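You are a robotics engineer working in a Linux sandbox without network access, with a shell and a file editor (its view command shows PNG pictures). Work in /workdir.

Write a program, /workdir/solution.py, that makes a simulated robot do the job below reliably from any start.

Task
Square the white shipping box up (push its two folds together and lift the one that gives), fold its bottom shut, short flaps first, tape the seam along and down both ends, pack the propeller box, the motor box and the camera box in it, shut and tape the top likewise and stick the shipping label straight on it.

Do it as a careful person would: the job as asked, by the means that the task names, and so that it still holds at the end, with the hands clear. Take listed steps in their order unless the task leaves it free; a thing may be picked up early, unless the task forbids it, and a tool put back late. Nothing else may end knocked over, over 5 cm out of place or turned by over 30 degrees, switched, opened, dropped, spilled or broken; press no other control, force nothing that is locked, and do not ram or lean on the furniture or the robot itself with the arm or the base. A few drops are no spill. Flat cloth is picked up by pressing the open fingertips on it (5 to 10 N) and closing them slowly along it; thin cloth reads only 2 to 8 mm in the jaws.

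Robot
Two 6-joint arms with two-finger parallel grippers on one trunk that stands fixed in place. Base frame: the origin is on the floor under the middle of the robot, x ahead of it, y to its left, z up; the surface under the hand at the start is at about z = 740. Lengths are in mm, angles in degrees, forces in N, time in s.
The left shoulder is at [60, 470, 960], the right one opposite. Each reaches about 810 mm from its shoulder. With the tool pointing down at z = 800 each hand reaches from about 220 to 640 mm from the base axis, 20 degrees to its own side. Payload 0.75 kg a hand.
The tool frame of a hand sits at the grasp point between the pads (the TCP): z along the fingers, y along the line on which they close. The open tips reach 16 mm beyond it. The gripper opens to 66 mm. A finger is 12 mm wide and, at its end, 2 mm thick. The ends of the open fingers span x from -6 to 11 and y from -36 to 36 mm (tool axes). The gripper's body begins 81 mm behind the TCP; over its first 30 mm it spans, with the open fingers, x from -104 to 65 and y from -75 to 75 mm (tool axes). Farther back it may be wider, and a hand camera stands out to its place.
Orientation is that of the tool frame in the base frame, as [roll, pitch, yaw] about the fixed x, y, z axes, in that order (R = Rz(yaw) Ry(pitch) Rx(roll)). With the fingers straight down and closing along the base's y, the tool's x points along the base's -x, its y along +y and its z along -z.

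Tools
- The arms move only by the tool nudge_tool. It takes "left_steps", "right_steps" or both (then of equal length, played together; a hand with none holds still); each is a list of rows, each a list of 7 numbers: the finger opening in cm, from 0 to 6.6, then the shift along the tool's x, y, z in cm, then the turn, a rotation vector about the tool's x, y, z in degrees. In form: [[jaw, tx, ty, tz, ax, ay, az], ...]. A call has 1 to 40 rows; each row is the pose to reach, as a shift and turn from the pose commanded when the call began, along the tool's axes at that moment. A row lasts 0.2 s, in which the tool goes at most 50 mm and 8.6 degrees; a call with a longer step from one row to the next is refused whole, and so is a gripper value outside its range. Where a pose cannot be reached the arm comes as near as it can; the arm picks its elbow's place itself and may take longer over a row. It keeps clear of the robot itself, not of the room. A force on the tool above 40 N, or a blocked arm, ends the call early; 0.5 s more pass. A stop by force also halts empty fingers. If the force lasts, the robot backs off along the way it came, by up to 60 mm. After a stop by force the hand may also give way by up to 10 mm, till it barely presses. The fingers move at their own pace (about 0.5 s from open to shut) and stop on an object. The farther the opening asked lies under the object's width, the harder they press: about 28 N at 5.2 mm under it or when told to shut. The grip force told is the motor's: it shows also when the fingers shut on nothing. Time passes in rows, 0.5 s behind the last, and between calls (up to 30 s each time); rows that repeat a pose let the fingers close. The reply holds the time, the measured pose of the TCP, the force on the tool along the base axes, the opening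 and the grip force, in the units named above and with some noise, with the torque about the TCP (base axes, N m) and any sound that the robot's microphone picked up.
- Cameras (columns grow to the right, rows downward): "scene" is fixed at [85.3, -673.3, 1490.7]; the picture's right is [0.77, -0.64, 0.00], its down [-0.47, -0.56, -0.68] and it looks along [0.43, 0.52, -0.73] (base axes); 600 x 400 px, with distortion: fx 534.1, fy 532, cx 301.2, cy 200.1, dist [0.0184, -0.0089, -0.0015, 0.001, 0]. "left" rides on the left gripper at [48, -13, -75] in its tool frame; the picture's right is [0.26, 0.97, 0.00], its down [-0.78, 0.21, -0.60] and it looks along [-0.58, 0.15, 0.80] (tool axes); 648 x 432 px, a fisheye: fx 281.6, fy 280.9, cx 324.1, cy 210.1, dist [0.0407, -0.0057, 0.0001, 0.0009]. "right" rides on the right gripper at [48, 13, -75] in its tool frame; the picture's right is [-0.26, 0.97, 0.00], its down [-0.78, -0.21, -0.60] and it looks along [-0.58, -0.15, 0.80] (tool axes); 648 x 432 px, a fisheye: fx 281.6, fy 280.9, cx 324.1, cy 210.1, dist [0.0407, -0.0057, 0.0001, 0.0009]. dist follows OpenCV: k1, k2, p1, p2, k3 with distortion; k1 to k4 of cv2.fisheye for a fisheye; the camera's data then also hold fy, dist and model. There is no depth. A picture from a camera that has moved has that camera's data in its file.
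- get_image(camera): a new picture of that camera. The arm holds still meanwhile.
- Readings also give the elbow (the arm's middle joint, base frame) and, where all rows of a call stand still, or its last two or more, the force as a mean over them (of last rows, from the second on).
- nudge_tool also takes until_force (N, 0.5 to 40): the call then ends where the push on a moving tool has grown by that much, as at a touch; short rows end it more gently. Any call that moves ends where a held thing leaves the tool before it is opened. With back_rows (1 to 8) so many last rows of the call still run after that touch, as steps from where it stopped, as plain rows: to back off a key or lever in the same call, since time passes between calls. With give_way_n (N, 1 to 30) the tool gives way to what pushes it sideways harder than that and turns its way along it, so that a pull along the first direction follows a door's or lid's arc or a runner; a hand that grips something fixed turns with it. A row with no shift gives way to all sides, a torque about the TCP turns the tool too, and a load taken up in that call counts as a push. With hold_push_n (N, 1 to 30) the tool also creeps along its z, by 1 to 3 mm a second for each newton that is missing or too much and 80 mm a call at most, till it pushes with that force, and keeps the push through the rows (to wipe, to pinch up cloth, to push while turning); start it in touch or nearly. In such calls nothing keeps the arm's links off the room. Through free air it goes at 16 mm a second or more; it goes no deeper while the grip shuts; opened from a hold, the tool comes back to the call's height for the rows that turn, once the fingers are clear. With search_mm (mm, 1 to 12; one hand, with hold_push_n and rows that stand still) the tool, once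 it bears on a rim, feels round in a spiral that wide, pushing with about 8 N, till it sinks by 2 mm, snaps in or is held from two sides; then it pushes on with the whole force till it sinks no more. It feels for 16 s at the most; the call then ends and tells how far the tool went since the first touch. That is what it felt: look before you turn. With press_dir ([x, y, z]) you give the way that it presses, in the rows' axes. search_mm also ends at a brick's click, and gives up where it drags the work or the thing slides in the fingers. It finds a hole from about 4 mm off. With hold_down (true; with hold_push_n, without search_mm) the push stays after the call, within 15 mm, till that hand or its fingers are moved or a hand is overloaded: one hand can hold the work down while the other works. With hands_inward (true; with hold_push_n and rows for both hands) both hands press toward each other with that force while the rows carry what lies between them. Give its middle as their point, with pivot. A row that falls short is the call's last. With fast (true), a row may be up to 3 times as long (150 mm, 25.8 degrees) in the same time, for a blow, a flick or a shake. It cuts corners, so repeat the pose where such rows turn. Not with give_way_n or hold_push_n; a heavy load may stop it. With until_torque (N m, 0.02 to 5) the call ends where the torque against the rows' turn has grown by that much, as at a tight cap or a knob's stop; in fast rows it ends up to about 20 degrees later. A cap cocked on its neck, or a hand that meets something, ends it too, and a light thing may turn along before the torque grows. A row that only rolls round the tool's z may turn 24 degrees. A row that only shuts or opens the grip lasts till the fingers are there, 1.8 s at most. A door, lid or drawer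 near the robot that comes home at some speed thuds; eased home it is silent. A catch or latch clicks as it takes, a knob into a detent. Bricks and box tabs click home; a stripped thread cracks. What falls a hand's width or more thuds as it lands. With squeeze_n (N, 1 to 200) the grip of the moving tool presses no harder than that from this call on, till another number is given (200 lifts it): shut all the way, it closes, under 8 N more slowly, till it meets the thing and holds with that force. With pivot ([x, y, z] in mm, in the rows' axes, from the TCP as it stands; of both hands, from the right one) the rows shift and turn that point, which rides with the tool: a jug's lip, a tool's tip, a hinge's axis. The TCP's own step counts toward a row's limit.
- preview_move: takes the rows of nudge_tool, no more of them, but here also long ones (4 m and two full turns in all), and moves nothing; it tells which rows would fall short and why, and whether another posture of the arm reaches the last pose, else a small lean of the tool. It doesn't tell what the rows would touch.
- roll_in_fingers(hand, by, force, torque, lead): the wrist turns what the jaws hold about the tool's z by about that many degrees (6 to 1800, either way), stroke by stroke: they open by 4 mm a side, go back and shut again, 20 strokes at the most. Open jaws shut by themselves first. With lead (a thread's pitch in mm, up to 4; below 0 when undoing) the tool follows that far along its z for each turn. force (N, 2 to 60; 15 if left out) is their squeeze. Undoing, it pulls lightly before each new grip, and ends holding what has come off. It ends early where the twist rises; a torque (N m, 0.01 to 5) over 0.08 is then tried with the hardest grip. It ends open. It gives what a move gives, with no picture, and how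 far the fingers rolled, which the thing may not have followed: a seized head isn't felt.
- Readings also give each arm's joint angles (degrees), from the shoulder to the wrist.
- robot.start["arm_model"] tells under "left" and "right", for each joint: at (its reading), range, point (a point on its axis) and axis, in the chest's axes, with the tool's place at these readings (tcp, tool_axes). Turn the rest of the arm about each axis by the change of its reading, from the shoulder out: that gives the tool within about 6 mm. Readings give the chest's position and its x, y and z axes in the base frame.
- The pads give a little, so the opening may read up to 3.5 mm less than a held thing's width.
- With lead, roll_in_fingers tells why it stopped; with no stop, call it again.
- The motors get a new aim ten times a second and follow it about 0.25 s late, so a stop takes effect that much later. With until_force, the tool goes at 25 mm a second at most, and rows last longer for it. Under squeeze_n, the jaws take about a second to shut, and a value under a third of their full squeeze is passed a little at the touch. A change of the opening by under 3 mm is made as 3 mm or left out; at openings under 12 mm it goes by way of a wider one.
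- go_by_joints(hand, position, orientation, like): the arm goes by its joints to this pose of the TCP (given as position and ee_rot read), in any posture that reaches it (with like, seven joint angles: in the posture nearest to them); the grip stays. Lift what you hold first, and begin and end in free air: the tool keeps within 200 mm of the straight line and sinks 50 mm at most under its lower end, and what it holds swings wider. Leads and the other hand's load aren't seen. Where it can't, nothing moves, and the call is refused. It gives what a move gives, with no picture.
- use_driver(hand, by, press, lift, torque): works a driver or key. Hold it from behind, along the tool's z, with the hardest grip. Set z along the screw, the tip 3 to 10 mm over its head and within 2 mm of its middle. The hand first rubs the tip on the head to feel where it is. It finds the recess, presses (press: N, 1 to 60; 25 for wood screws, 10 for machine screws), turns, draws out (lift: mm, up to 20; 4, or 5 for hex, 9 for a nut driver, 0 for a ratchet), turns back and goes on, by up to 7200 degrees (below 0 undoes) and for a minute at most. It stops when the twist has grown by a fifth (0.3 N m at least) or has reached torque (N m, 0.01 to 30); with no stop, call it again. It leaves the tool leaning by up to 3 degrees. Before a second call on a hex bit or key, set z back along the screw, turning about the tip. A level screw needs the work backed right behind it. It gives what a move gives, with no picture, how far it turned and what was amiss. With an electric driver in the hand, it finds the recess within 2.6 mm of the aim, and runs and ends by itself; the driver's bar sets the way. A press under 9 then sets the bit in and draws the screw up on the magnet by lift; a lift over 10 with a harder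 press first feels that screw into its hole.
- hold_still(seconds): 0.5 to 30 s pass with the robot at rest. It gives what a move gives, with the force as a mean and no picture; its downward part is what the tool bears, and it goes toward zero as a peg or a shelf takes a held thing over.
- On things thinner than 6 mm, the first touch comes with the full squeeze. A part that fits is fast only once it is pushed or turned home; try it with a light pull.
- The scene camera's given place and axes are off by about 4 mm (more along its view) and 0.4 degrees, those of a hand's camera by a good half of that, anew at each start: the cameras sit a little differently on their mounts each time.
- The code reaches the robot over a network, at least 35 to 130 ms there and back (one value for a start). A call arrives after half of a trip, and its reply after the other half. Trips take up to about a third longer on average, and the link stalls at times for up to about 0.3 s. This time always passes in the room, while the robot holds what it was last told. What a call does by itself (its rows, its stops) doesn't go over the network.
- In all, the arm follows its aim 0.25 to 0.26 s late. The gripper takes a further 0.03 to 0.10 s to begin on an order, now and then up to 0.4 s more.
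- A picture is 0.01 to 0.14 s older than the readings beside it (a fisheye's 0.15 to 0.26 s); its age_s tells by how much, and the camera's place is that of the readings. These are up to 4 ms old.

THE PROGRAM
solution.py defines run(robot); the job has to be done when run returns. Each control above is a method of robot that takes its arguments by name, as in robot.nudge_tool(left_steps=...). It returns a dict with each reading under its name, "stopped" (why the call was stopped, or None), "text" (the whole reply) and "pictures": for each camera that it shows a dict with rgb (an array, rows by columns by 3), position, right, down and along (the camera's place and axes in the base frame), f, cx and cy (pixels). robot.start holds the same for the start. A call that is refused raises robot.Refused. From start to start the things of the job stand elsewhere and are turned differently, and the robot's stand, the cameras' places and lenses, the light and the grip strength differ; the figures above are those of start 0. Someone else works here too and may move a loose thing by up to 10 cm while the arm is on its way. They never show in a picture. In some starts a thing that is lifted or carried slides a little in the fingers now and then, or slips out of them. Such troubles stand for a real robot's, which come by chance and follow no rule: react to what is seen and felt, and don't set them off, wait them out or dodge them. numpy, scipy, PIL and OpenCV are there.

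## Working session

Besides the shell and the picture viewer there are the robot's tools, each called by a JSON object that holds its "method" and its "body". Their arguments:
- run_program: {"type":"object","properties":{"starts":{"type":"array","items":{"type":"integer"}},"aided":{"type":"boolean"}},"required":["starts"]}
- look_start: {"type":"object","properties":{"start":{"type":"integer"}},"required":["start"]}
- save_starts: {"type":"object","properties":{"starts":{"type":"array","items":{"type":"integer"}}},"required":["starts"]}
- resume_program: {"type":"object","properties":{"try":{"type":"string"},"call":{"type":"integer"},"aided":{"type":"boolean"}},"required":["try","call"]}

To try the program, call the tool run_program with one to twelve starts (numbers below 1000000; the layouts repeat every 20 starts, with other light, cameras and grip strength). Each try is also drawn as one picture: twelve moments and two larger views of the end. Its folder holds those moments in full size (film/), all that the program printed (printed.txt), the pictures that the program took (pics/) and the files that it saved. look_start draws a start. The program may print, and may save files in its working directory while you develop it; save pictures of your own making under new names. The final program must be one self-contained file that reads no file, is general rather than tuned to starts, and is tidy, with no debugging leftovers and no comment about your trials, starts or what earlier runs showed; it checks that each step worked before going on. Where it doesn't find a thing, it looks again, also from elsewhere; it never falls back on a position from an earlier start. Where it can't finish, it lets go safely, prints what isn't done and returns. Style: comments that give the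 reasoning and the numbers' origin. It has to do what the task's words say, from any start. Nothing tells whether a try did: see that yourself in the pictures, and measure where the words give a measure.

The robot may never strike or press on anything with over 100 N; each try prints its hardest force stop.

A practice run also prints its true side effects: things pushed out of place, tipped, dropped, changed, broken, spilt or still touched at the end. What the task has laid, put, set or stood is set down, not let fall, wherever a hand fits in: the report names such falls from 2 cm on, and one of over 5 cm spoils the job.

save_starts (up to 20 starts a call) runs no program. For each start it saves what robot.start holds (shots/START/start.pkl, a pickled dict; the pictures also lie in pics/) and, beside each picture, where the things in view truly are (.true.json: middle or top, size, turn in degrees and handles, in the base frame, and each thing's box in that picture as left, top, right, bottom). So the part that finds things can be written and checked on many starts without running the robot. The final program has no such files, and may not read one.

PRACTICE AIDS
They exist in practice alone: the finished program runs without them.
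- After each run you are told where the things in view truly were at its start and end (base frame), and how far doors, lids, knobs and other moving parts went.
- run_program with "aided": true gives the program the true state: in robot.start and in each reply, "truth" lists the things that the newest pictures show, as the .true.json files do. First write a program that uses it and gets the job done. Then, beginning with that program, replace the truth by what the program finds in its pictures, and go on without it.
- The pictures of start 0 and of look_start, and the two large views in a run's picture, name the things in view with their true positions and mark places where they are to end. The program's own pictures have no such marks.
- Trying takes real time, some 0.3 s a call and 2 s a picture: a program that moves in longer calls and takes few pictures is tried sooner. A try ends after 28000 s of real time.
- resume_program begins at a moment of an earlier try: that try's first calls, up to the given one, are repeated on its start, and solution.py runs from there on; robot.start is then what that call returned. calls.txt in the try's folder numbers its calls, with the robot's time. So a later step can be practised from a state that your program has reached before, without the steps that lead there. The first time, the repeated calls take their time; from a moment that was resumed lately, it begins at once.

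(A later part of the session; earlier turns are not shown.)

```bash
cd /workdir; cat final/6acts.py
```

```text
# ---------------------------------------------------------------------------------------------------------------
# Actions. Each gives orders to `bot`, the real one or a rehearsal of it. Its last arguments are the ways in which
# it can be done. Without a target, one that moves the box is rehearsed no farther than its setting out.
# Side +1 is the left hand's, side -1 the right hand's.

# A hand that has nothing to do waits here, high and far out, with its camera toward the work.
REST = {"left": pose([250, 400, 1080], axes_zx(lean(-50, 25), -rz(-50) @ X)),
        "right": pose([270, -470, 1080], axes_zx(lean(50, 25), -rz(50) @ X))}


def both(function, *arguments):
    return {"left": function(1, *arguments), "right": function(-1, *arguments)}


def pick(bot, thing, hand, grasp):
    """Takes a thing from the table. `grasp` is the tool's pose in the thing's frame."""
    def above(height):
        return {hand: shifted(thing.frame() @ grasp, height * Z)}

    bot.jaws(**{hand: min(OPEN, thing.width + 18)})
    bot.travel(**{other(hand): REST[other(hand)]})
    shots = bot.arrive(thing, **above(75))
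    bot.move(**above(45), step=10)
    bot.settle(hand)
    bot.check(thing, [hand], shots)
    bot.move(**above(0), step=10)
    bot.settle(hand)
    lifted = [thing.frame() @ T @ grasp for T in thing.ascent(grasp)]
    bot.grip(**{hand: 0})
    bot.hold(hand, thing, grasp)
    bot.move(**{hand: lifted}, step=12, turn=4)


def put(bot, thing, hand, grasp, place):
    """Lays the thing down with its frame at `place`. For the last few mm the arm no longer bears its weight."""
    grasp, place = bot.hold(hand, thing, grasp), shifted(place, -thing.sunk * Z)
    *low, near, high = (place @ T for T in thing.ascent(grasp))
    bot.travel(**{hand: high @ grasp})
    # It may have slid on the way. If it has turned between the pads again, it will turn back as it touches down.
    grasp = pose(bot.hold(hand, thing, grasp)[:3, 3], grasp[:3, :3])
    bot.move(**{hand: near @ grasp}, step=12)
    bot.settle(hand)
    bot.move(**{hand: [T @ grasp for T in low[::-1]]}, step=10, turn=4)
    bot.release(hand)
    bot.move(**{hand: place @ grasp}, step=3)
    bot.grip(**{hand: min(OPEN, thing.width + 18)})
    bot.move(**{hand: place @ shifted(grasp, 70 * Z)}, step=12)


def slide(bot, box, target, left_way, right_way):
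    """Slides the flat box over the table between the fingertips. Each way begins with their place along the fold.

    The left hand, which has far to reach, leans with shut fingers; the right one's stand upright and keep the fold down.
    """
    def at_fold(side, ground, out, height):
        if side > 0:
            along, slant, azimuth, spin = left_way
            point = [along, LONG / 2 + 3 + 3 * cos(spin) + out, height + 1.5]
            return ground @ tip_at(point, lean(azimuth, slant), -rz(azimuth + spin) @ X, 3.5 + 5.5 * cos(spin))
        along, slant, facing = right_way
        point = [along, -LONG / 2 - SHORT * cos(box.corner) - out, SHORT * sin(max(box.corner - 4, 0)) + height]
        return ground @ tip_at(point, lean(90, slant), -facing * Y, 3.5 - 5.5 * facing)

    start, end = box.ground(), (target or box).ground()
    bot.jaws(left=0, right=OPEN)
    bot.arrive(box, **both(at_fold, start, 10, 50))
    bot.move(**both(at_fold, start, 10, 8), step=10)
    bot.settle(*HANDS, tolerance=1.5)
    bot.move(**both(lambda side: [at_fold(side, start, out, -0.5) for out in (10, 0)]), step=3)
    way = [blend(start, end, s) for s in (0, 0, *np.linspace(0, 1, 7))]
    bot.move(**both(lambda side: [at_fold(side, ground, 0, -0.5) for ground in way]), step=8, turn=2, push=both(lambda side: -Z), squeeze=6)
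    for ground in way[4::2]:
        bot.sweep(moved(ground @ inv(start), box.balls()))
    bot.move(**both(lambda side: [at_fold(side, end, 8, height) for height in (2, 20)]), step=5)
    bot.move(**both(at_fold, end, 10, 60))


def open_up(bot, box):
    """Pushes the folds together and lifts the right one, which gives, along its arc till the box is square.

    A push above or below a fold's crease keeps the box shut. So each fingertip, 11 mm wide, is pressed on the table and
    leans till its leading corner is at the crease, 3 and 7 mm up. As the left wall rises, the left hand leans out of its way.
    """
    ground = box.ground()

    def left(corner, out=0, height=-1):
        slant = np.interp(corner, [20, 80], [17, 52])
        return ground @ tip_at([0, LONG / 2 + 11 * cos(slant) + 3 * sin(corner) + out, height], lean(-90, slant), Y, 9)

    def right(corner, out=0, height=-1):
        radius, slant = np.interp(corner, [0, 30, 60], [SHORT, SHORT - 2, SHORT - 10]), np.interp(corner, [10, 40], [37, 28])
        y = -LONG / 2 - radius * cos(corner) - CARD * sin(corner) - out
        return ground @ tip_at([0, y, height + 11 * sin(slant) + radius * sin(corner)], lean(90, slant), -Y, -2)

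    def swing(first, last, **how):
        corners = np.linspace(first, last, int((last - first) / 4) + 2)
        bot.move(left=[left(corner) for corner in corners], right=[right(corner) for corner in corners], **how)

    def pushing(force, *down):
        return both(lambda side: -force * side * ground[:3, 1] - down[side < 0] * Z)

    bot.jaws(left=OPEN, right=OPEN)
    bot.arrive(box, left=left(0, 13, 45), right=right(0, 13, 45))
    bot.move(left=left(0, 12, 6), right=right(0, 12, 6), step=10)
    bot.settle(*HANDS, tolerance=1.5)
    bot.move(left=[left(0, 9), left(0)], right=[right(0, 9), right(0)], step=3, push=pushing(0, 5, 3))
    bot.move(left=[left(0)] * 3, right=[right(0)] * 3, push=pushing(21, 5, 3))
    swing(0, 10, push=pushing(21, 5, 0))
    swing(10, 26, push=pushing(12, 3, 0))
    swing(26, 92, wait=10)
    for corner in (10, 50, 92):
        bot.sweep(box.at(corner=corner).balls())
    # The box drives the soft left arm back a little.
    bot.sweep(moved(left(92, 15), HAND_BALLS))
    bot.move(right=[right(corner) for corner in range(88, 20, -4)] + [right(24, 25), right(24, 25, 60)])
    bot.move(left=left(92, 6, 60), step=12)


def stand_up(bot, box, target, facing):
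    """Scoops up the upper bottom flap, pinches it, and turns the box bottom up in the air; dragged, it would fall flat."""
    rise, half = CARD + SHORT * sin(box.corner), LONG_HINGE + FLAP
    far_edge = box.ground() @ pose([half, -SHORT / 2 * cos(box.corner), 0])

    def at_flap(edge, tipped, slant, opening):
        """The lower pad, 28 mm from its end, is at the flap's edge while the box is tipped about `edge`."""
        R = axes_zx(lean(0, slant), -facing * Y)
        return edge @ pose(ry(tipped) @ [-2 * half, 0, rise + 2 * (opening == 0)] - R @ [3.5, facing * opening / 2, -12], R)

    scoop = at_flap(far_edge, 0, 45, OPEN)
    bot.jaws(right=OPEN)
    bot.travel(left=REST["left"])
    bot.arrive(box, right=shifted(scoop, far_edge[:3, :3] @ [-38, 0, 20]))
    bot.settle("right", tolerance=2)
    bot.move(right=[shifted(scoop, far_edge[:3, :3] @ [-10, 0, 0])] + [at_flap(far_edge, a, 45 + a / 3, OPEN) for a in range(0, 26, 3)], step=6)
    bot.jaws(right=0)
    bot.move(right=at_flap(far_edge, 32, 58, 0), wait=3)
    end = target.ground() @ pose([-CARD - SHORT / 2 * sin(box.corner), 0, 0]) if target else far_edge
    way = [(shifted(blend(far_edge, end, s), 25 * Z), 32 + 58 * s) for s in np.linspace(0, bool(target), 8)]
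    bot.move(right=[at_flap(edge, a, 90 - a, 0) for edge, a in way], step=10)
    for edge, a in way[::2]:
        bot.sweep(moved(edge @ pose(R=ry(a)) @ inv(far_edge), box.balls()))
    if target:
        down = shifted(at_flap(end, 90, 0, 0), -Z)
        bot.move(right=down, step=5)
        bot.grip(right=40)
        bot.move(right=shifted(down, 60 * Z))


def carry(bot, box, target, bend, slants):
    """Carries the box by its upright short flaps. By turning them it bends the corners to `bend` on the way, if given."""
    def at_flap(side, rim, corner, lift):
        R = rz(corner - 90)
        return rim @ pose(side * (LONG / 2 * Y + R @ (CARD / 2 * Y)) + (45 + lift) * Z, R @ axes_zx(lean(0, slants[side < 0]), -X))

    start, end = box.rim(), (target or box).rim()
    way = [(blend(start, end, s), box.corner) for s in np.linspace(0, 1, 7)]
    if bend:
        way += [(end, corner) for corner in (*np.linspace(box.corner, bend, 14), *[bend] * 4, *np.linspace(bend, target.corner, 8))]
    bot.jaws(left=40, right=40)
    bot.arrive(box, **both(at_flap, *way[0], 56))
    bot.settle(*HANDS, tolerance=2)
    bot.move(**both(at_flap, *way[0], 0), step=12)
    bot.grip(left=0, right=0)
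    bot.move(**both(at_flap, *way[0], 12), step=6)
    bot.move(**both(lambda side: [at_flap(side, rim, corner, 12) for rim, corner in way]), step=20)
    for rim, corner in way[3::3]:
        bot.sweep(box.at(*rim[:2, 3], heading(rim[:, 0]), corner).balls())
    bot.move(**both(at_flap, *way[-1], -1), step=4)
    bot.grip(left=36, right=36)
    bot.move(**both(at_flap, *way[-1], 56), step=15)


def crease(bot, box, opening, slants):
    """Folds the short flaps in and pinches each against its wall. Bent that far, they spring back to about level."""
    rim = box.rim()

    def astride(side, inward, height):
        """The inner fingertip's place, from the flap's hinge, while the jaws are open."""
        point = [20, side * (LONG / 2 - inward + OPEN / 2), SHORT_HINGE - LONG_HINGE + height]
        return rim @ tip_at(point, lean(0, slants[side < 0]), -X)

    def arc(side):
        return [astride(side, 52 * sin(a) - np.interp(a, [0, 60, 90], [20, 8, 6]), 52 * cos(a) + CARD * sin(a)) for a in np.arange(0, 91, 7.5)]

    inward = (OPEN + opening) / 2 - CARD
    bot.jaws(left=OPEN, right=OPEN)
    bot.arrive(box, **both(astride, -32, 90))
    bot.settle(*HANDS, tolerance=2)
    bot.move(**both(astride, -32, 55))
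    bot.move(**both(arc))
    bot.move(**both(astride, inward, -38), step=8)
    bot.grip(left=opening, right=opening)
    bot.move(**both(astride, inward, -38), wait=4)
    bot.grip(left=OPEN, right=OPEN)
    bot.move(**both(astride, inward, 90), step=15)


def fold(bot, box, swings):
    """Folds both long flaps down at once, so that the pushes cancel. They spring back half way."""
    rim = box.rim()

    def on_flap(side, a, out=0):
        off = np.interp(a, [-35, 0, 60, 90], [11, 8, 6, CARD]) + out
        point = [side * (SHORT / 2 - 60 * sin(a) + off * cos(a)), 0, 60 * cos(a) + off * sin(a)]
        azimuth = 90 + 90 * side + swings[side < 0]
        return rim @ tip_at(point, lean(azimuth, np.interp(a, [-35, 0, 90], [52, 42, 52])), -rz(azimuth) @ X, 0)

    def against(side, a):
        return rim[:3, :3] @ vec(-side * cos(a), 0, -sin(a)) * np.interp(a, [-30, 0, 30, 90], [0, 4, 7, 9])

    first = min(0, *box.flaps.value[2:])
    bot.jaws(left=0, right=0)
    bot.arrive(box, **both(on_flap, first, 24))
    bot.settle(*HANDS, tolerance=2)
    bot.move(**both(on_flap, first, 3))
    for last in (20, 55, 86):
        bot.move(**both(lambda side: [on_flap(side, a) for a in np.linspace(first, last, 7)]), push=both(against, last), wait=3)
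        first = last
    bot.move(**both(lambda side: [on_flap(side, a) for a in range(80, 19, -10)] + [on_flap(side, 20, 20)]))


# The jaws hold the handle next to the roll, near the gun's centre of weight. They lean toward its head as far as the
# table allows: so the arm reaches both ends of the box, and the pads have enough of the handle's length for even a weak
# grip to bear the roller's pressure. The plain grasp serves only to move the gun about.
GUN_GRASP, PLAIN_GUN_GRASP = pose([-42, -17, 2], axes_zx(lean(0, 46), X)), pose([-40, -17, 4], axes_zx(-Z, -X))


def topple(bot, gun, slant, spin):
    """Pushes over a gun that stands on edge, so that it lies on its plate. It tips by itself after 25 degrees.

    Pushed level, it only slides; so the fingertip rises with it on an arc about the plate's lower edge.
    """
    edge, height = gun.tipping_edge(), apply(gun.frame(), [35, 7, -26])[2] - TABLE + 25

    def at_roll(angle, out=0, up=0):
        return edge @ tip_at(ry(angle) @ [-52 - out, 0, height] + up * Z, lean(0, slant), rz(spin) @ X)

    bot.jaws(right=0)
    bot.travel(left=REST["left"], right=at_roll(0, 22, 60))
    bot.move(right=[at_roll(0, 22)] + [at_roll(angle) for angle in range(0, 51, 10)] + [at_roll(50, up=60)], step=6)


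def tow(bot, gun, bearing, distance, along, facing, slant):
    """Draws the gun over the table by its handle, out of a place where it leans on something or has no room to fall."""
    def at_handle(drawn, up):
        frame = gun.towed(bearing, drawn)
        R = rz(heading(frame[:, 0])) @ ry(-slant) @ axes_zx(-Z, facing * X)
        return pose(apply(frame, [along, -17, 0]) + up * Z - R @ [3.5, 0, 8], R)

    bot.jaws(right=60)
    bot.travel(left=REST["left"], right=at_handle(0, 75))
    bot.settle("right")
    bot.move(right=at_handle(0, 0), step=10)
    bot.grip(right=0)
    way = np.linspace(0, distance, 7)
    bot.move(right=[at_handle(drawn, 15) for drawn in way] + [at_handle(distance, 0)], step=10, turn=4)
    # At first it touches what it leans on.
    for drawn in way[way > 90]:
        bot.sweep(moved(gun.towed(bearing, drawn), gun.own_balls))
    bot.grip(right=60)
    bot.move(right=at_handle(distance, 70), step=12)


def heave(bot, gun, target, along, facing, slant, drag):
    """Raises the gun by the handle till it hangs, and lays it down as `target`. It turns between the pads meanwhile, so it
    can change sides. The head is dragged by `drag` if the arm does not reach over it.

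    The pads' friction holds the hanging gun some 15 degrees off plumb. It has to lean the new way before it touches down.
    """
    def at_handle(lying, angle, slant=0, drag=0, up=0):
        frame = lying.frame()
        R = rz(heading(frame[:, 0])) @ ry(-slant) @ axes_zx(-Z, facing * np.sign(frame[2, 2]) * X)
        T = frame @ lying.raised(angle, drag * (1 - cos(angle)))
        bot.sweep(moved(T, gun.own_balls))
        return pose(apply(T, [along, -17, 0]) + up * Z - R @ [3.5, 0, 8], R)

    bot.jaws(right=44)
    bot.travel(left=REST["left"])
    bot.arrive(gun, right=at_handle(gun, 0, slant, up=75))
    bot.settle("right")
    bot.move(right=at_handle(gun, 0, slant), step=10)
    bot.grip(right=0)
    bot.move(right=[at_handle(gun, 75 * s, slant * (1 - s), drag, 40 * (s == 1)) for s in np.linspace(0.1, 1, 10)], step=15)
    if target:
        bot.bear("right", gun, inv(gun.frame() @ gun.raised(75)) @ at_handle(gun, 75))
        bot.travel(right=at_handle(target, 75, up=40))
        bot.move(right=at_handle(target, 75, 42, up=40))
        bot.release("right")
        bot.move(right=[at_handle(target, 75 * s, 20 + 22 * s) for s in np.linspace(1, 0, 10)], step=15)
        bot.grip(right=44)
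        bot.move(right=at_handle(target, 0, 20, up=70), step=12)


def tape(bot, box, gun, steepest, swing):
    """Rolls the tape up one end, along the seam and down the other end, while the left hand keeps the flaps shut.

    Tape sticks where the roller presses with some 6 N. The gun is always drawn, never pushed, or it would jam.
    """
    rim = box.rim()

    def roller(y, z, pitch):
        """At pitch 0 the handle points up; with more it leans the way that the gun goes."""
        return rim @ pose([0, y, z], np.column_stack([-Z, -Y, -X]) @ rz(pitch)) @ pose(-gun.tip) @ grasp

    def roller_at():
        return apply(inv(rim) @ bot.pose("right") @ inv(grasp), gun.tip)

    def roll(rows):
        """Each row holds the roller's axis (y, z), the gun's pitch, the push (y, z) and the length of a step."""
        for y, z, pitch, push_y, push_z, step in rows:
            bot.move(right=roller(y, z, pitch), push={"right": rim[:3, :3] @ [0, push_y, push_z]}, step=step, turn=3, wait=int(abs(push_y) > 6))

    def along_wall(side, first, last):
        """Feels for an end wall and rolls along it, harder each time until tape is heard to rip off the roll."""
        nonlocal grasp
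        for push in (8, 9.5, 11):
            roll([(side * 132, *first, 0, 0, 4), (side * 121, *first, -side * 7, 0, 4)])
            inside = roller_at()[1] - side * 5
            roll([(inside, *first, -side * push, 0, 4)])
            if abs(roller_at()[1]) < 100:
                raise Hindered("the box gives way to the tape gun")
            bot.listen()
            roll([(inside, *last, -side * push, -side * 3, 4)])
            if bot.heard("rip"):
                return
            roll([(side * 132, *last, 0, 0, 5)])
            grasp = checked_grasp()
        raise Hindered("the tape does not stick to the box's end")

    def up_to_lid():
        """Reaching far, the arm can trail by 2 cm. So it rises until the roller's axis is read to be above the lid."""
        aim = 16
        for _ in range(5):
            roll([(-120, aim, 8, 5, 0, 4)])
            short = CARD + 2 - roller_at()[2]
            if short < 0:
                break
            aim += min(short + 3, 15)
        return aim

    def along_lid(rows):
        bot.listen()
        roll(rows)
        if not bot.heard("rip") or bot.heard("snap"):
            raise Hindered("the tape does not stick to the seam")

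    def on_seam(height):
        return rim @ tip_at([0, 85, height], lean(-90, 38), Y, -2)

    def beside_seam(height):
        """Midway between the gun's side and the lid's edge."""
        return rim @ tip_at([52, 10, height], lean(180 + swing, 48), rz(swing) @ X, -2)

    def checked_grasp():
        held = bot.hold("right", gun, GUN_GRASP)
        if (np.array(gap(held, GUN_GRASP)) > [12, 13]).any():
            raise Hindered("the tape gun has slid in the fingers")
        return held

    grasp = checked_grasp()
    bot.jaws(left=62)
    bot.arrive(box, left=on_seam(85))
    bot.move(left=on_seam(62))
    bot.settle("left")
    bot.move(left=on_seam(25), step=8, push={"left": -14 * Z})
    bot.jaws(left=40)
    bot.move(left=on_seam(CARD), step=5, push={"left": -20 * Z})
    bot.travel(right=roller(-150, -42, -10))
    grasp = checked_grasp()
    bot.move(right=roller(-150, -42, -10))
    bot.settle("right")
    along_wall(-1, (-42, -10), (0, -5))
    along_lid([(-110, up_to_lid(), 15, 2, -2, 4), (-105, 12, 17, 3, -7, 4), (-62, 12, 20, 3, -7, 5)])
    if roller_at()[1] < -80:
        raise Hindered("the tape gun has not got over the box's edge")
    # The tape now holds the flaps, and the left hand clears the seam. It goes on holding the box down.
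    bot.move(left=on_seam(30), step=8)
    bot.jaws(left=30)
    bot.move(left=beside_seam(40))
    bot.move(left=beside_seam(CARD), step=8, push={"left": -20 * Z})
    # The gun rocks in the jaws by 4 degrees either way. So the roller rides 5 mm higher on the lid than is read, and
    # once it has dropped over the far edge, which is felt for, it hangs 10 mm lower and farther out.
    along_lid([(85, 11, 25, 3, -8, 6), (104, 8, 55, 2, -8, 6)])
    level = roller_at()[2]
    for y in range(108, 144, 4):
        roll([(y, 8, 55, 0, -8, 2)])
        if roller_at()[2] < level - 5:
            break
    along_wall(1, (-2, steepest), (-48, steepest))
    # Drawn away from the box, the tape tightens over the blade and is cut.
    roll([(132, -48, steepest, 0, 0, 5), (130, -20, steepest, 0, 0, 3), (134, 30, 45, 0, 0, 5), (134, 110, 25, 0, 0, 8)])
    bot.move(left=beside_seam(40), step=12)


class Clasp:
    """Both hands on opposite walls, pressing toward each other. The right one's shut fingers bear the box, but only with a
    corner, so they are swung to the side. The left one's slide on the wall and just back it.
    """

    def __init__(self, bot, half, force, tilt, swing, facing=1):
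        self.bot, self.half, self.force, self.tilt, self.swing, self.facing = bot, half, force, tilt, swing, facing

    def poses(self, frame, out=0):
        # Shut fingers form a wedge. Unless they meet the wall at 37 degrees or more, their side touches it and twists the box.
        slant = max(45, np.degrees(np.arcsin(sin(37) / cos(self.swing))))
        return {"left": frame @ tip_at([self.half + out + 5.5 * sin(self.tilt), 0, 0], lean(180, 90 - self.tilt), self.facing * Z),
                "right": frame @ tip_at([-self.half - out - 3, 0, 0], lean(self.swing, slant), -Z)}

    def move(self, frames, share=1, step=8):
        for poses in map(self.poses, frames):
            self.bot.move(**poses, squeeze=share * self.force, step=step, turn=5)
            wanted, found = (gap(at["left"], at["right"])[0] for at in (poses, {h: self.bot.pose(h) for h in HANDS}))
            if found < wanted - 14:
                raise Hindered("the box is not between the hands")

    def take(self, box, frame, opening):
        self.bot.jaws(left=opening, right=0)
        self.bot.arrive(box, **self.poses(frame, 25))
        self.bot.settle(*HANDS)
        self.bot.move(**self.poses(frame), step=5)
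        for share in (1 / 3, 2 / 3, 1):
            self.move([frame], share)

    def set_down(self, frame):
        low = shifted(frame, -3 * Z)
        self.move([low], step=4)
        # Shut fingers can cling to the wall and draw the box after them.
        self.bot.jaws(right=12)
        self.bot.move(**{h: [T] * 4 for h, T in self.poses(low).items()})
        self.bot.move(**self.poses(frame, 25), step=6)


def flip(bot, box, aside, *way):
    """Turns the box over in its place. Lifted below its centre of weight, it rolls over its flaps and comes to hang upright.

    The fingertips take it 25 mm below that centre and `aside` of it. Up to 5 mm aside, friction would keep it from tipping.
    """
    def at(height, y=aside):
        return box.ground() @ pose([0, y, height])

    # With the joints' friction, 18 N just stays under the force stop.
    clasp = Clasp(bot, SHORT / 2 + CARD, 18, *way)
    clasp.take(box, at(87), 24)
    for roll in range(20, 270, 30):
        bot.sweep(moved(at(min(87 + 2 * roll, 150)) @ pose(R=rx(roll)) @ inv(at(87)), box.balls()))
    # Its farthest corner is 140 mm from the fingertips. Well clear of the table, it is given time to swing through.
    clasp.move([at(height) for height in (105, 120, 135, 150, 165, 178, 178, 178, 178)])
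    # If it hangs askew, its low edge lands first. It is then laid down about that edge.
    clasp.move([at(150), at(130, -25), at(112, -12), at(101, -5)])
    clasp.set_down(at(93, 0))


def shove(bot, box, target, turn, *way):
    """Carries the box between the hands, by its long walls or (turn 90) by its ends, once its flaps give no hold."""
    # Flared flaps would be in the way of hands at the long walls.
    turn = 90 if box.flaps.value.min() < -10 else turn
    start, end = (b.rim() @ pose(-28 * Z, rz(turn)) for b in (box, target or box))
    clasp = Clasp(bot, (LONG / 2 if turn else SHORT / 2) + CARD, 13, *way)
    clasp.take(box, start, OPEN)
    frames = [shifted(blend(start, end, s), 9 * Z) for s in np.linspace(0, 1, 7)]
    clasp.move(frames)
    for T in frames[2::2]:
        bot.sweep(moved(T @ inv(start), box.balls()))
    clasp.set_down(end)


def flare(bot, box, slants):
    """Bends the long top flaps outward, where they stay at some 30 degrees: between upright ones no hand fits in."""
    rim = box.rim()

    def astride(side, x, height):
        return rim @ tip_at([side * (x + OPEN / 2), 0, height + 2], lean(-90 * side, slants[side < 0]), side * Y)

    def swing(first, last, force):
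        angles = np.linspace(first, last, 6)
        bot.move(**both(lambda side: [astride(side, SHORT / 2 + 55 * sin(a), 55 * cos(a)) for a in angles]),
                 push=both(lambda side: rim[:3, :3] @ vec(side * cos(last), 0, -sin(last)) * force), wait=2)

    bot.jaws(left=OPEN, right=OPEN)
    bot.arrive(box, **both(astride, 60, 98))
    bot.settle(*HANDS, tolerance=2)
    bot.move(**both(astride, 60, 55), step=12)
    bot.move(**both(astride, 72, 55), step=6)
    swing(0, 34, 8)
    swing(34, 68, 8)
    bot.sweep(box.at(flaps=[0, 0, -70, -70]).balls())
    swing(68, 15, 0)
    bot.move(**both(astride, 85, 98))


def ware_grasp(ware, turn, slant=22, off=None, skew=0):
    """From above, across the ware's width; as given, it is the grasp for packing."""
    point = [ware.slot[4] if off is None else off, 0, ware.size[2] / 2 - 3]
    return pose(R=rz(turn)) @ pose(point, rz(skew) @ axes_zx(lean(0, slant), -X))


def stow(bot, box, ware):
    """Sets the ware in the left hand down in its slot."""
    x, y, turn, roll, _ = ware.slot

    def above(height):
        # High up the left arm does not reach the far end, so the ware goes there as it sinks.
        place = [x, np.interp(height, [120, 180], [y, 24]), 2 * CARD + ware.size[2] / 2 - ware.sunk + height]
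        return box.ground() @ pose(place, rx(-roll) @ rz(turn - 90 * round(heading(grasp[:, 2]) / 90))) @ grasp

    grasp = bot.hold("left", ware, ware_grasp(ware, 0))
    bot.arrive(box, left=above(180))
    grasp = bot.hold("left", ware, grasp)
    bot.move(left=[above(180), above(120), above(100)], step=12)
    bot.settle("left")
    bot.move(left=above(3 + ware.width / 2 * sin(roll)), step=8)
    bot.release("left")
    bot.grip(left=ware.width + 10)
    bot.move(left=[above(120), above(180)], step=15)


def label_grasp(skew, bend):
    """The fingertips are 14 mm in from the free end. They point `skew` off the label's length and `bend` down against it."""
    R = ry(bend) @ rz(skew) @ axes_zx(X, -Y)
    return pose(vec(-43, -0.3 * skew, 0) - R @ [3.5, 0, 16], R)


def peel(bot, label, skew):
    """Pinches the label's free end and peels it off upward. It then hangs 15 degrees below the fingers' line."""
    def at_label(back, *shift):
        return label.frame() @ shifted(label_grasp(skew, 18), shift) @ pose(-back * Z)

    bot.jaws(left=24)
    bot.travel(right=REST["right"])
    bot.arrive(label, left=at_label(35, 0, 0, 0))
    for back in (25, 0):
        bot.move(left=at_label(back, 0, 0, 0), step=5)
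        bot.settle("left")
    bot.grip(left=0)
    bot.move(left=[at_label(0, x, 0, z) for x, z in ((0, 12), (3, 30), (10, 55), (20, 85), (20, 130))], step=4)
    bot.hold("left", label, label_grasp(skew, -15))


LABEL_X = 32.0    # on the lid's half at +x; its edge stays 8 mm from the lid's


def stick(bot, box, label, skew, swing):
    """Sets the label's far end on the lid and lowers the rest about it; the right hand holds it down and rubs it on."""
    lid = box.rim() @ pose([LABEL_X, 0, 5.5], rz(-90))

    def lowered(angle, dip, back=0, up=0):
        """The label's line slopes by `angle` down to its far end, the fingers' line by `dip`."""
        root = pose(vec(57 - 100 * cos(angle) - back, 0, 100 * sin(angle) + up), ry(dip + 15))
        return lid @ root @ pose([43, 0, 0]) @ grasp

    def pressing(x, height):
        return lid @ tip_at([x, 0, height], lean(180 + swing, 25), rz(swing) @ X)

    def press(x):
        bot.move(right=pressing(x, 15), step=10)
        bot.move(right=pressing(x, -1), step=4, push={"right": -8 * Z})

    grasp = bot.hold("left", label, label_grasp(skew, -15))
    bot.jaws(right=50)
    bot.arrive(box, left=lowered(36, 20, up=40), right=pressing(95, 50))
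    # The pinched end is stiff for 24 mm beyond the fingertips. Pressed onto the lid, it is levered against the lower
    # finger and sticks there for good; so the fingers stay flat and stop 11 mm above the lid.
    for angle in (36, 30, 22, 14, 8):
        bot.move(left=lowered(angle, np.interp(angle, [8, 36], [26, 20])), step=4)
        bot.settle("left")
    bot.move(left=lowered(4.5, 26), step=2)
    bot.release("left")
    press(20)
    bot.jaws(left=12)
    bot.move(left=[lowered(4.5, 26, 1)] * 3 + [lowered(2, 31, 3), lowered(2, 31, 52, 1)], step=3)
    bot.move(left=lowered(2, 31, 77, 57))
    for last, x in zip((20, 48, -10, -30), (48, -10, -30, -50)):
        bot.move(right=pressing(last, 15), step=6)
        press(x)
    bot.move(right=[pressing(-50, 15), pressing(0, 70)], step=10)
```

```bash
cd /workdir; cat final/9job.py; cat src/dev.py
```

```text
# ---------------------------------------------------------------------------------------------------------------
# The job

CREASED, HALF_SHUT, SHUT, FLARED = 86.0, 45.0, 90.0, -32.0    # where flaps rest after each treatment
SQUARING_PLACE, WORK_PLACE = vec(360, -60, 10), vec(360, -45, 48)    # near these, both arms reach the box best
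TRIES = 8


class Job(Planner):
    def __init__(self, robot):
        super().__init__(robot)
        self.outcomes, self.gun_home, self.skew, self.aside = [], None, None, 9
        self.pinch, self.fold_tried, self.taped, self.labelled = 22, False, set(), False

    def change_box(self, outcomes, action, *arguments):
        """Does something to the box, and looks which of the possible outcomes has come about. Gives the pictures."""
        self.handling, self.outcomes = self.box, [*outcomes, self.box.at()]
        self.do(action, self.box, *arguments)
        return self.look_at_box()

    def evidence(self, shots, guess, others):
        """Either way up the box has the same outline, but a seam that is shut or known to be taped has to show its tape."""
        taped = isinstance(guess, Box) and (guess.stance in self.taped or guess.is_shut())
        return super().evidence(shots, guess, others) + (1000 * (share(shots, guess.tape_track()[0][0], TAPE) - 0.4) if taped else 0)

    def look_at_box(self):
        outcomes, self.outcomes = self.outcomes, []
        return self.look(self.box, *outcomes)

    def make_room(self, work, around, transport, *details):
        """Sees to it that `work`, a function of the box that gives orders, has room: moves the box, parks the wares."""
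        box = self.box
        # A box is set down a few mm off its aim; only a lack of room is worth moving it again.
        for need in (FAIR, 2, -1):
            room = self.room_for(work, box)
            there = room < need and self.site(work, box, around, transport, *details)
            if not there or self.room_for(work, there) < room + 3:
                break
            self.clear([(self.cleared(), transport, box, there, *details), *work(there)], there)
            self.change_box([there], transport, there, *details)
        self.clear(work(box), box)

    def gun_room(self, gun):
        return self.rehearse(self.space([self.gun]), SCANT, pick, gun, "right", GUN_GRASP).room

    def gun_spot(self):
        """The place farthest to the right at which the gun can be taken for taping."""
        for y, x, turn in itertools.product(range(-700, -400, 20), range(400, 600, 20), (10, 0, 20, 30)):
            there = self.gun.at(x, y, turn, stance="plate")
            if self.inside_mat(np.vstack([corners for corners, _ in there.solids()])) > 0 and self.gun_room(there) > AMPLE:
                return there
        return self.gun_home

    def gun_is_ready(self):
        in_the_way = self.box.stance == "lying" and self.gun.where.value[1] > self.gun_spot().where.value[1] + 60
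        return len(self.taped) == 2 or not in_the_way and self.gun.rests_on("plate") and self.gun_room(self.gun) > 0

    def gun_is_home(self):
        far, turned = gap(self.gun.frame(), self.gun_home.frame())
        return far < 25 and turned < 12 and not self.gun.lost

    def heaving_spot(self):
        """A place in the middle of the free mat where the hanging gun can be laid down."""
        gun, space = self.gun, self.space([self.gun])
        start = self.best(self.scant, space, heave, gun, None)
        for turn, x, y in itertools.product((10, 50, -30, 90, -90), (420, 380, 460), (-540, -480, -600)) if start else []:
            there = gun.at(x, y, turn, stance="plate")
            if self.inside_mat([there.where.value]) > 60 and self.best(min(FAIR, start.room - 3), space, heave, gun, there):
                return there
        return None

    def gun_freedom(self, frame):
        """How far the gun at this pose is from the other things, or its middle from the mat's edge."""
        return min(self.space([self.gun]).gap(moved(frame, self.gun.own_balls)), self.inside_mat([frame[:3, 3]]) - 40)

    def towing_course(self):
        """The bearing and distance that get the gun freer, or None. On edge, it needs 110 mm of room to fall."""
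        gun = self.gun
        courses = itertools.product((0, 30, -30, 60, -60, 90, -90), (120, 180, 240))
        freedom = {course: min(self.gun_freedom(gun.towed(*course)), 120) for course in courses}
        freer = [course for course in sorted(freedom, key=lambda course: -freedom[course]) if freedom[course] > self.gun_freedom(gun.frame()) + 20]
        return next((course for course in freer if self.best(self.scant, self.space([gun]), tow, gun, *course)), None)

    def move_gun(self, there):
        """Takes the gun there, or after a fall one step nearer to lying on its plate in the open."""
        gun = self.handling = self.gun
        space, edge, on_edge = self.space([gun]), gun.tipping_edge(), gun.stance in ("roller", "roll")
        falls_free = on_edge and self.gun_freedom(edge @ pose(R=ry(90)) @ inv(edge) @ gun.frame()) > 0 and self.best(self.scant, space, topple, gun)
        if gun.stance == "plate" and self.best(self.scant, space, pick, gun, "right", PLAIN_GUN_GRASP):
            self.take(gun, "right", PLAIN_GUN_GRASP)
            self.lay(gun, there.frame())
        elif not on_edge and (spot := self.heaving_spot()):
            self.do(heave, gun, spot)
            gun.become(spot)
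        elif not falls_free and (course := self.towing_course()):
            self.do(tow, gun, *course)
            frame = gun.towed(*course)
            gun.become(gun.at(*frame[:2, 3], heading(frame[:, 0]), stance=gun.stance))
        elif on_edge:
            self.do(topple, gun)
            gun.rest("plate")
        else:
            raise NoRoom("no room to take the tape gun")
        self.look(gun)

    def open_box(self):
        box, space = self.box, self.cleared()
        self.make_room(lambda b: [(space, open_up, b), (space, stand_up, b.at(corner=35), None)], box.where.value[:3], slide)
        self.change_box([box.at(corner=corner) for corner in (35, 25, 45, 14)], open_up)

    def stand_box(self):
        box, space = self.box, self.cleared()
        self.make_room(lambda b: [(space, stand_up, b, None)], box.where.value[:3], slide)

        def work(b):
            return [(space, carry, b, b.at(corner=90), 137)]

        there = self.site(work, box.at(corner=box.corner + 10, stance="on flaps"), SQUARING_PLACE, stand_up)
        if not there:
            raise NoRoom("no room to stand the box up")
        self.clear([(space, stand_up, box, there), *work(there)], there)
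        self.change_box([there, there.at(corner=box.corner), box.at(corner=2)], stand_up, there)

    def square_box(self):
        # Bent corners spring back by 47 degrees.
        box, space, bend = self.box, self.cleared(), 90 + 47 * np.sign(90 - self.box.corner)
        self.make_room(lambda b: [(space, carry, b, b.at(corner=90), bend)], SQUARING_PLACE, carry, None)
        self.change_box([box.at(corner=90), box.at(corner=80)], carry, box.at(corner=90), bend)

    def shutting(self, box, first=0):
        """The orders that shut the box's upper end, from the `first` on, and the one that gets it away afterwards."""
        space, shut = self.cleared(), box.at(flaps=SHUT)
        return [(space, crease, box, 22), (space, fold, box), (space, tape, box, self.gun),
                (space, flip, shut, self.aside) if box.stance == "on flaps" else (space, shove, shut, None)][first:]

    def crease_short_flaps(self):
        box = self.box
        self.make_room(self.shutting, WORK_PLACE, *((carry, None) if box.flaps.value[:2].max() < 12 else (shove,)))
        outcomes = [box.at(flaps=[*short, *box.flaps.value[2:]]) for short in itertools.product((CREASED, 20), repeat=2)]
        # Flaps that were creased before, but not enough, get a tighter pinch.
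        self.pinch = max(12, self.pinch - 5) if box.flaps.value[:2].min() > 70 else 22
        self.fold_tried = False
        self.change_box(outcomes, crease, self.pinch)

    @staticmethod
    def folded(box):
        """Each long flap either stays half shut or has not been creased."""
        return [box.at(flaps=[CREASED, CREASED, *long]) for long in itertools.product((HALF_SHUT, 8), repeat=2)]

    def fold_long_flaps(self):
        box = self.box
        self.make_room(lambda b: self.shutting(b, 1), box.where.value[:3], shove)
        self.fold_tried = True
        self.change_box(self.folded(box), fold)

    def note_if_taped(self):
        """Looks at the seam and at both ends of a shut box; if an end cannot be seen, the tape's sound has to do."""
        box = self.box
        if box.is_shut():
            track = box.tape_track()
            shots = self.views([box.rim()[:3, 3]] * 2) + self.views(*zip(*[(points.mean(axis=0), heading(-outward)) for points, outward in track[1:]]))
            if min(share(shots, points, TAPE, outward, unseen=1) for points, outward in track) > 0.85:
                self.taped.add(box.stance)

    def tape_seam(self):
        box, gun, place = self.box, self.gun, self.gun.frame()
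        self.make_room(lambda b: self.shutting(b, 2), box.where.value[:3], shove)
        # The gun is taken only if there is room to use it.
        self.way(tape, box, gun, touching=[gun])
        self.take(gun, "right", GUN_GRASP)
        self.hold("right", gun, GUN_GRASP)
        self.outcomes = [box.at(flaps=SHUT), *self.folded(box)]
        self.do(tape, box, gun)
        box.flaps.expect(SHUT)
        self.lay(gun, place)
        self.look_at_box()
        self.note_if_taped()

    def turn_over(self):
        box, space = self.box, self.cleared()

        def upright(b):
            return b.at(corner=180 - b.corner, stance="on bottom", flaps=0)

        self.make_room(lambda b: [(space, flip, b, self.aside), (space, carry, upright(b), None, None)], box.where.value[:3], shove)
        self.change_box([upright(box)], flip, self.aside)
        # Should it not have tipped, it is taken farther from its middle.
        self.aside += 4

    def packing(self, box):
        space = self.cleared()
        return [(space, flare, box)] * bool(box.flaps.value[2:].max() > -20) + [(space, stow, box, ware) for ware in self.wares if not ware.packed]

    def flare_long_flaps(self):
        box = self.box
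        self.make_room(self.packing, WORK_PLACE, carry, None)
        self.change_box([box.at(flaps=[0, 0, *long]) for long in itertools.product((FLARED, -10), repeat=2)], flare)

    def pack(self, ware):
        self.make_room(self.packing, WORK_PLACE, carry, None)
        self.handling, grasps = ware, self.grasps(self.space([ware]), self.scant, ware)
        if not grasps:
            raise NoRoom(f"no room to pick up the {ware.name}")
        self.take(ware, *grasps[0])
        self.do(stow, self.box, ware)
        if not self.note_if_packed(ware, [self.shoot("left"), *self.look_at_box()]):
            raise Hindered(f"the {ware.name} is not to be seen in the box")

    def note_if_packed(self, ware, shots):
        """The smallest ware covers 8 percent of the box's floor; lettering and shade take up to half of that."""
        ware.packed = share(shots, self.box.floor_points(), ware.colour) > 0.02
        if ware.packed:
            self.things.remove(ware)
        return ware.packed

    def stick_label(self):
        box, label, space = self.box, self.label, self.cleared()
        if not label.holder:
            free = [box, label, self.feeder, *self.wares]
            self.skew = next((skew for skew in (-30, -15, 0, -45) if self.best(FAIR, self.space(free), peel, label, skew)), -30)
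            self.make_room(lambda b: [(self.space(free, [b]), peel, label, self.skew), (space, stick, b, label, self.skew)], box.where.value[:3], shove)
            self.handling = label
            self.do(peel, label, self.skew, touching=[self.feeder])
        shots = self.change_box([], stick, label, self.skew)
        # The label hides the tape on its side of the seam.
        self.labelled = share(shots, apply(box.rim(), [(x, y, CARD) for x in (4, 10) for y in range(-40, 41, 10)]), TAPE) < 0.2
        if self.labelled:
            self.things.remove(label)

    def steps(self):
        """Each step with the test of whether it is done."""
        box, turned = self.box, self.box.stance == "on bottom"
        short, long = box.flaps.value[:2], box.flaps.value[2:]
        # Long flaps that both stay upright have jammed on short ones that stand too high.
        jammed = self.fold_tried and long.max() < 28

        def shutting(end, stance, past):
            return [(f"fold the {end}'s short flaps", past or stance in self.taped or short.min() > 70 and not jammed, self.crease_short_flaps),
                    (f"fold the {end}'s long flaps", past or stance in self.taped or long.min() > 28, self.fold_long_flaps),
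                    (f"tape the {end}", past or stance in self.taped, self.tape_seam)]

        return [("lay the tape gun ready", self.gun_is_ready(), lambda: self.move_gun(self.gun_spot())),
                ("open the flat box", box.stance != "lying" or box.corner > 18, self.open_box),
                ("stand the box bottom up", box.stance != "lying", self.stand_box),
                ("square the box", turned or short.min() > 70 or abs(box.corner - 90) < 4, self.square_box),
                *shutting("bottom", "on flaps", turned),
                ("turn the box over", turned, self.turn_over),
                ("bend the long top flaps out", turned and (long.max() < -20 or self.wares[-1].packed), self.flare_long_flaps),
                *((f"pack the {ware.name}", ware.packed, functools.partial(self.pack, ware)) for ware in self.wares),
                *((name, turned and done, act) for name, done, act in shutting("top", "on bottom", False)),
                ("stick the label on", self.labelled, self.stick_label),
                ("put the tape gun back", self.gun_is_home(), lambda: self.move_gun(self.gun_home))]

    def let_go(self):
        """Draws both hands back from whatever they touch, and puts back what they hold."""
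        for arm in self.arms.values():
            if arm.held and arm.opening < arm.held.width - 8:
                arm.held.set_free()
        self.grip(**{h: min(OPEN, arm.opening + 12) for h, arm in self.arms.items() if not arm.held})
        # The tape gun goes far enough for its tape to be cut, while the left hand still holds the box down.
        for h, arm in reversed(self.arms.items()):
            arm.goal = arm.pose
            if self.space().gap(self.balls(h)) < 10:
                away = shifted(arm.goal, (130 if arm.held is self.gun else 60) * unit(Z - 0.5 * arm.goal[:3, 2]))
                if self.rehearse(Space(self.fixed), SCANT, lambda bot: bot.travel(**{h: away})).room > SCANT:
                    self.move(**{h: away}, step=6)
        if self.handling.holder and self.handling is not self.label:
            self.lay(self.handling, self.handling.at().frame())

    def recover(self):
        """After a hindrance: lets go, and looks how far the step has got and where the thing that it handled now is."""
        self.let_go()
        thing, shots = self.handling, self.look_at_box()
        if thing in self.wares and self.box.stance == "on bottom" and self.note_if_packed(thing, shots):
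            return
        if thing is not self.box and not thing.holder:
            # The job can go on until the thing is needed again.
            with contextlib.suppress(GiveUp):
                self.look(thing)
        if self.box.stance not in self.taped:
            self.note_if_taped()

    def attempt(self, name, act):
        self.handling = self.box
        for action in (act, self.recover, self.recover):
            try:
                return action()
            except Hindered as why:
                print(f"While trying to {name}: {why}.")
                # The rehearsals' balls and blocks are larger than the parts, so a little less room may still do.
                self.scant -= 4 * isinstance(why, NoRoom)
                if isinstance(why, Moved):
                    self.outcomes, self.fold_tried = [], False
        raise GiveUp(f"could not {name}")

    def work(self):
        """Always takes the first step that is not done, so that one that has come undone is done again."""
        tries = collections.Counter()
        while True:
            name, act = next(((name, act) for name, done, act in self.steps() if not done), (None, None))
            if not name:
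                return
            if not tries[name]:
                self.scant, self.doubted = SCANT, []
            tries[name] += 1
            if tries[name] > TRIES:
                raise GiveUp(f"could not {name}")
            self.attempt(name, act)

    def run(self):
        try:
            self.take_over()
            self.survey()
            self.gun_home = self.gun.at()
            self.work()
            print("The box is packed, taped and labelled.")
        except (GiveUp, Hindered) as why:
            undone = [name for name, done, _ in self.steps() if not done] if self.gun_home else ["everything"]
            print(f"Giving up: {why}. Not done: {'; '.join(undone)}.")
            with contextlib.suppress(Hindered):
                self.let_go()
        with contextlib.suppress(Hindered):
            self.travel(**REST)


def run(robot):
    Job(robot).run()


# ---- development only
import pickle, time, traceback
np.set_printoptions(precision=1, suppress=True, linewidth=220)
_out = open('out.txt', 'w'); _print = print
def log(*a): _print(*a, file=_out, flush=True)
MAX_H = 7; _h = []
def print(*a):
    _print(str(a[0])[:110]); log('PRINT', *a); _h.append(1)
    if len(_h) >= MAX_H and 'While' in a[0]: raise SystemExit
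RESUME = None; VERB = False
TRUE = {'shipping box': 'white shipping box', 'tape gun': 'blue tape gun'}
class Count:
    def __init__(s, r): s.r = r; s.start = r.start; s.n = 0; s.Refused = r.Refused; s.truth = {}; s.heard = []; s.t = 0
    def __getattr__(s, k):
        f = getattr(s.r, k)
        def g(**kw):
            s.n += 1
            try: r = f(**kw)
            except s.Refused as e: log('  call', s.n, k, 'REFUSED', str(e)[:150]); raise
            s.t = r.get('t', s.t)
            if k == 'get_image':
                for x in r.get('truth') or []: s.truth[x['name']] = dict(x, n=s.n)
                return r
            extra = [l for l in r.get('text', '').split('\n') if l and not l.startswith(('t:', 'left_', 'right_', 'chest', 'left joints', 'right joints', 'stopped in')) and 'stops so far' not in l]
            s.heard += ['%d:%s' % (s.n, l[7:30]) for l in extra if l.startswith('heard')]; extra = [l for l in extra if not l.startswith('heard')]
            if r.get('stopped') or extra: log('  call', s.n, 'STOP', (r.get('stopped') or '')[:100], [e[:120] for e in extra])
            return r
        return g
class Pick(pickle.Pickler):
    def persistent_id(s, o):
        if isinstance(o, Count): return 'robot'
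        if isinstance(o, type) and globals().get(o.__name__) is o: return o.__name__
class Unpick(pickle.Unpickler):
    def persistent_load(s, k): return None if k == 'robot' else globals()[k]
_share = share
def share(shots, points, colour, outward=None, unseen=0):
    v = _share(shots, points, colour, outward, unseen)
    if colour == MAT or v < 0.9: log('    share', colour, len(points), '%.2f' % v)
    return v
class Dev(Job):
    def views(s, targets, *a):
        shots = super().views(targets, *a)
        if a:
            rim = s.box.rim()
            log('    tape', *[''.join('.+#'[int(2.99 * _share(shots, apply(rim, [(x, side * 113.5, z) for x in (-9, 0, 9)]), TAPE, side * rim[:3, 1]))] for z in range(-2, -75, -5)) for side in (-1, 1)],
                ''.join('.+#'[int(2.99 * _share(shots, apply(rim, [(x, y, CARD) for x in (-9, 9)]), TAPE, Z))] for y in range(-108, 109, 6)),
                'facing', *['%.2f' % (unit(x.frames()[0][:3, 3] - t) @ rim[:3, 1]) for x, t in zip(shots[1:], targets)])
        return shots
    def n(s): return s.robot.n
    def shoot(s, camera):
        shot = super().shoot(camera); shot.n = s.n(); shot.camera = camera
        s.__dict__.setdefault('cams', {})[s.n()] = (camera, shot.frames()[0], np.vstack([true_balls(a, a.q, a.opening) for a in s.arms.values()])); return shot
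    def tell(s, thing):
        tr = s.robot.truth; fresh = lambda k: tr[k] if k in tr and tr[k]['n'] > s.n() - 4 else None
        if thing is s.box:
            a = ' '.join(''.join(w[0] for w in k.replace('white shipping ', '').split()[1:3]).upper() + '=%.0f' % v['now'] for k, v in sorted(tr.items()) if 'now' in v and fresh(k) and abs(v['now']) > 3)
            t = fresh('white shipping box'); off = ''
            if t:
                W = [T @ [CARD / 2, 0, 0, 1] for T in thing.frames()[6::3]]
                d = min((w[:3] - t['centre'] for w in W), key=np.linalg.norm); off = 'off %s yaw %s tilt %s' % (d, t.get('yaw'), t.get('tilt'))
            return '%s %s fl %s met %.2f | %s %s' % (thing.stance, thing.where.value, thing.flaps.value.round(), thing.met, off, a)
        t = fresh(next((k for k in tr if thing.name in k and (thing.name != 'label' or k.endswith('label'))), ''))
        T = thing.frame()
        return '%s %s %s %.1f met %.2f | %s' % (thing.name, (str(thing.stance) + str(thing.where.value[3:])) if thing.stances and (thing.stance != list(thing.stances)[0] or thing is s.gun and not thing.rests_on('plate')) else '', T[:3, 3], heading(T[:, 0]), thing.met, 'off %s yaw %s tilt %s' % (T[:3, 3] - t['centre'], t.get('yaw'), t.get('tilt')) if t else '')
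    def look(s, thing, *g):
        shots = super().look(thing, *g)
        log('  ', s.n(), 'look', s.tell(thing)); s.dump(); return shots
    def arrive(s, thing, **poses):
        r = super().arrive(thing, **poses)
        if thing is not s.box and VERB: log('  ', s.n(), 'arrive', s.tell(thing))
        return r
    def hold(s, hand, thing, grasp):
        r = super().hold(hand, thing, grasp); D = inv(grasp) @ r
        if VERB or thing.met < 0.5 or (np.array(gap(grasp, r)) > [5, 5]).any(): log('  ', s.n(), 'hold', s.tell(thing), 'moved', D[:3, 3], logr(D[:3, :3]))
        return r
    def do(s, action, thing, *args, touching=()):
        b = s.best(-200, s.space([thing, *touching]), action, thing, *args); n = s.n()
        log(' ', n, action.__name__, thing.name[:6], *(['room %.0f' % b.room, b.way] if b else ['NO ROOM']), *[a.where.value for a in args if isinstance(a, Box)])
        if b and b.room < 4: why(s, s.space([thing, *touching]), action, thing, *args, *b.way, top=2, print=lambda *a: log('     ', *a))
        try: super().do(action, thing, *args, touching=touching)
        finally:
            if s.robot.heard: log('    heard', ' '.join(s.robot.heard)); s.robot.heard = []
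    def dump(s): pickle.dump(s.__dict__.get('cams'), open('cams.pkl', 'wb'))
    def attempt(s, name, act):
        with open('state%d.pkl' % s.n(), 'wb') as f: Pick(f).dump(s.__dict__)
        log('STEP', s.n(), name, 't=%.0f cpu=%.0f' % (s.robot.t, time.process_time()))
        if name == STOP_AT: raise SystemExit
        return super().attempt(name, act)
    def take_over(s):
        if not (RESUME and s.n() == RESUME[1]): super().take_over()
    def work(s):
        if RESUME: s.gun_home = s.home
        super().work()
    def survey(s):
        if RESUME: return
        super().survey()
        log('  survey', *['%.2f' % t.met for t in s.things[:6]], s.box.where.value, *[s.arms[h].errors.value[:6] for h in HANDS])
STOP_AT = None
exec(open('/workdir/tools/why.py').read())
def run(robot):
    if not RESUME: pickle.dump({k: v if k != 'pictures' else {c: {a: b for a, b in p.items() if a != 'rgb'} for c, p in v.items()} for k, v in robot.start.items()}, open('start.pkl', 'wb'))
    job = Dev.__new__(Dev) if RESUME else Dev(Count(robot))
    if RESUME:
        d = Unpick(open('/workdir/runs/%s/state%d.pkl' % RESUME, 'rb')).load(); d['robot'] = Count(robot); job.__dict__.update(dict(sounds=[], scant=SCANT, doubted=[], aside=9, pinch=22, fold_tried=False), **d); job.robot.n = RESUME[1]
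        for a in job.arms.values(): a.jaw_sent = a.jaw
        Dev.home = job.gun_home; upgrade(job)
    try: job.run()
    except SystemExit: pass
    except Exception: log(traceback.format_exc())
    job.dump(); log('END', job.n(), 't=%.0f cpu=%.0f' % (job.robot.t, time.process_time()))
def upgrade(job):
    for t in [job.gun, job.gun_home]:
        if len(t.where.value) == 3:
            t.where = Unknown([60, 60, 30, .01, .01, .01], [*t.where.value, 0, 0, 0]); [t.__dict__.pop(k, 0) for k in ('tilt', 'height', 'levels')]; t.rest(t.stance or 'plate')
    for t in [*job.things, *job.wares, job.label, job.gun_home]: t.__dict__.setdefault('lost', False)
    for w in job.wares:
        if w.stance is None: w.__dict__.update({k: v for k, v in Ware(w.name, tuple(int(x) for x in w.size), w.shapes[0][1], w.slot).__dict__.items() if k in ('colour', 'stances', 'stance')})
```

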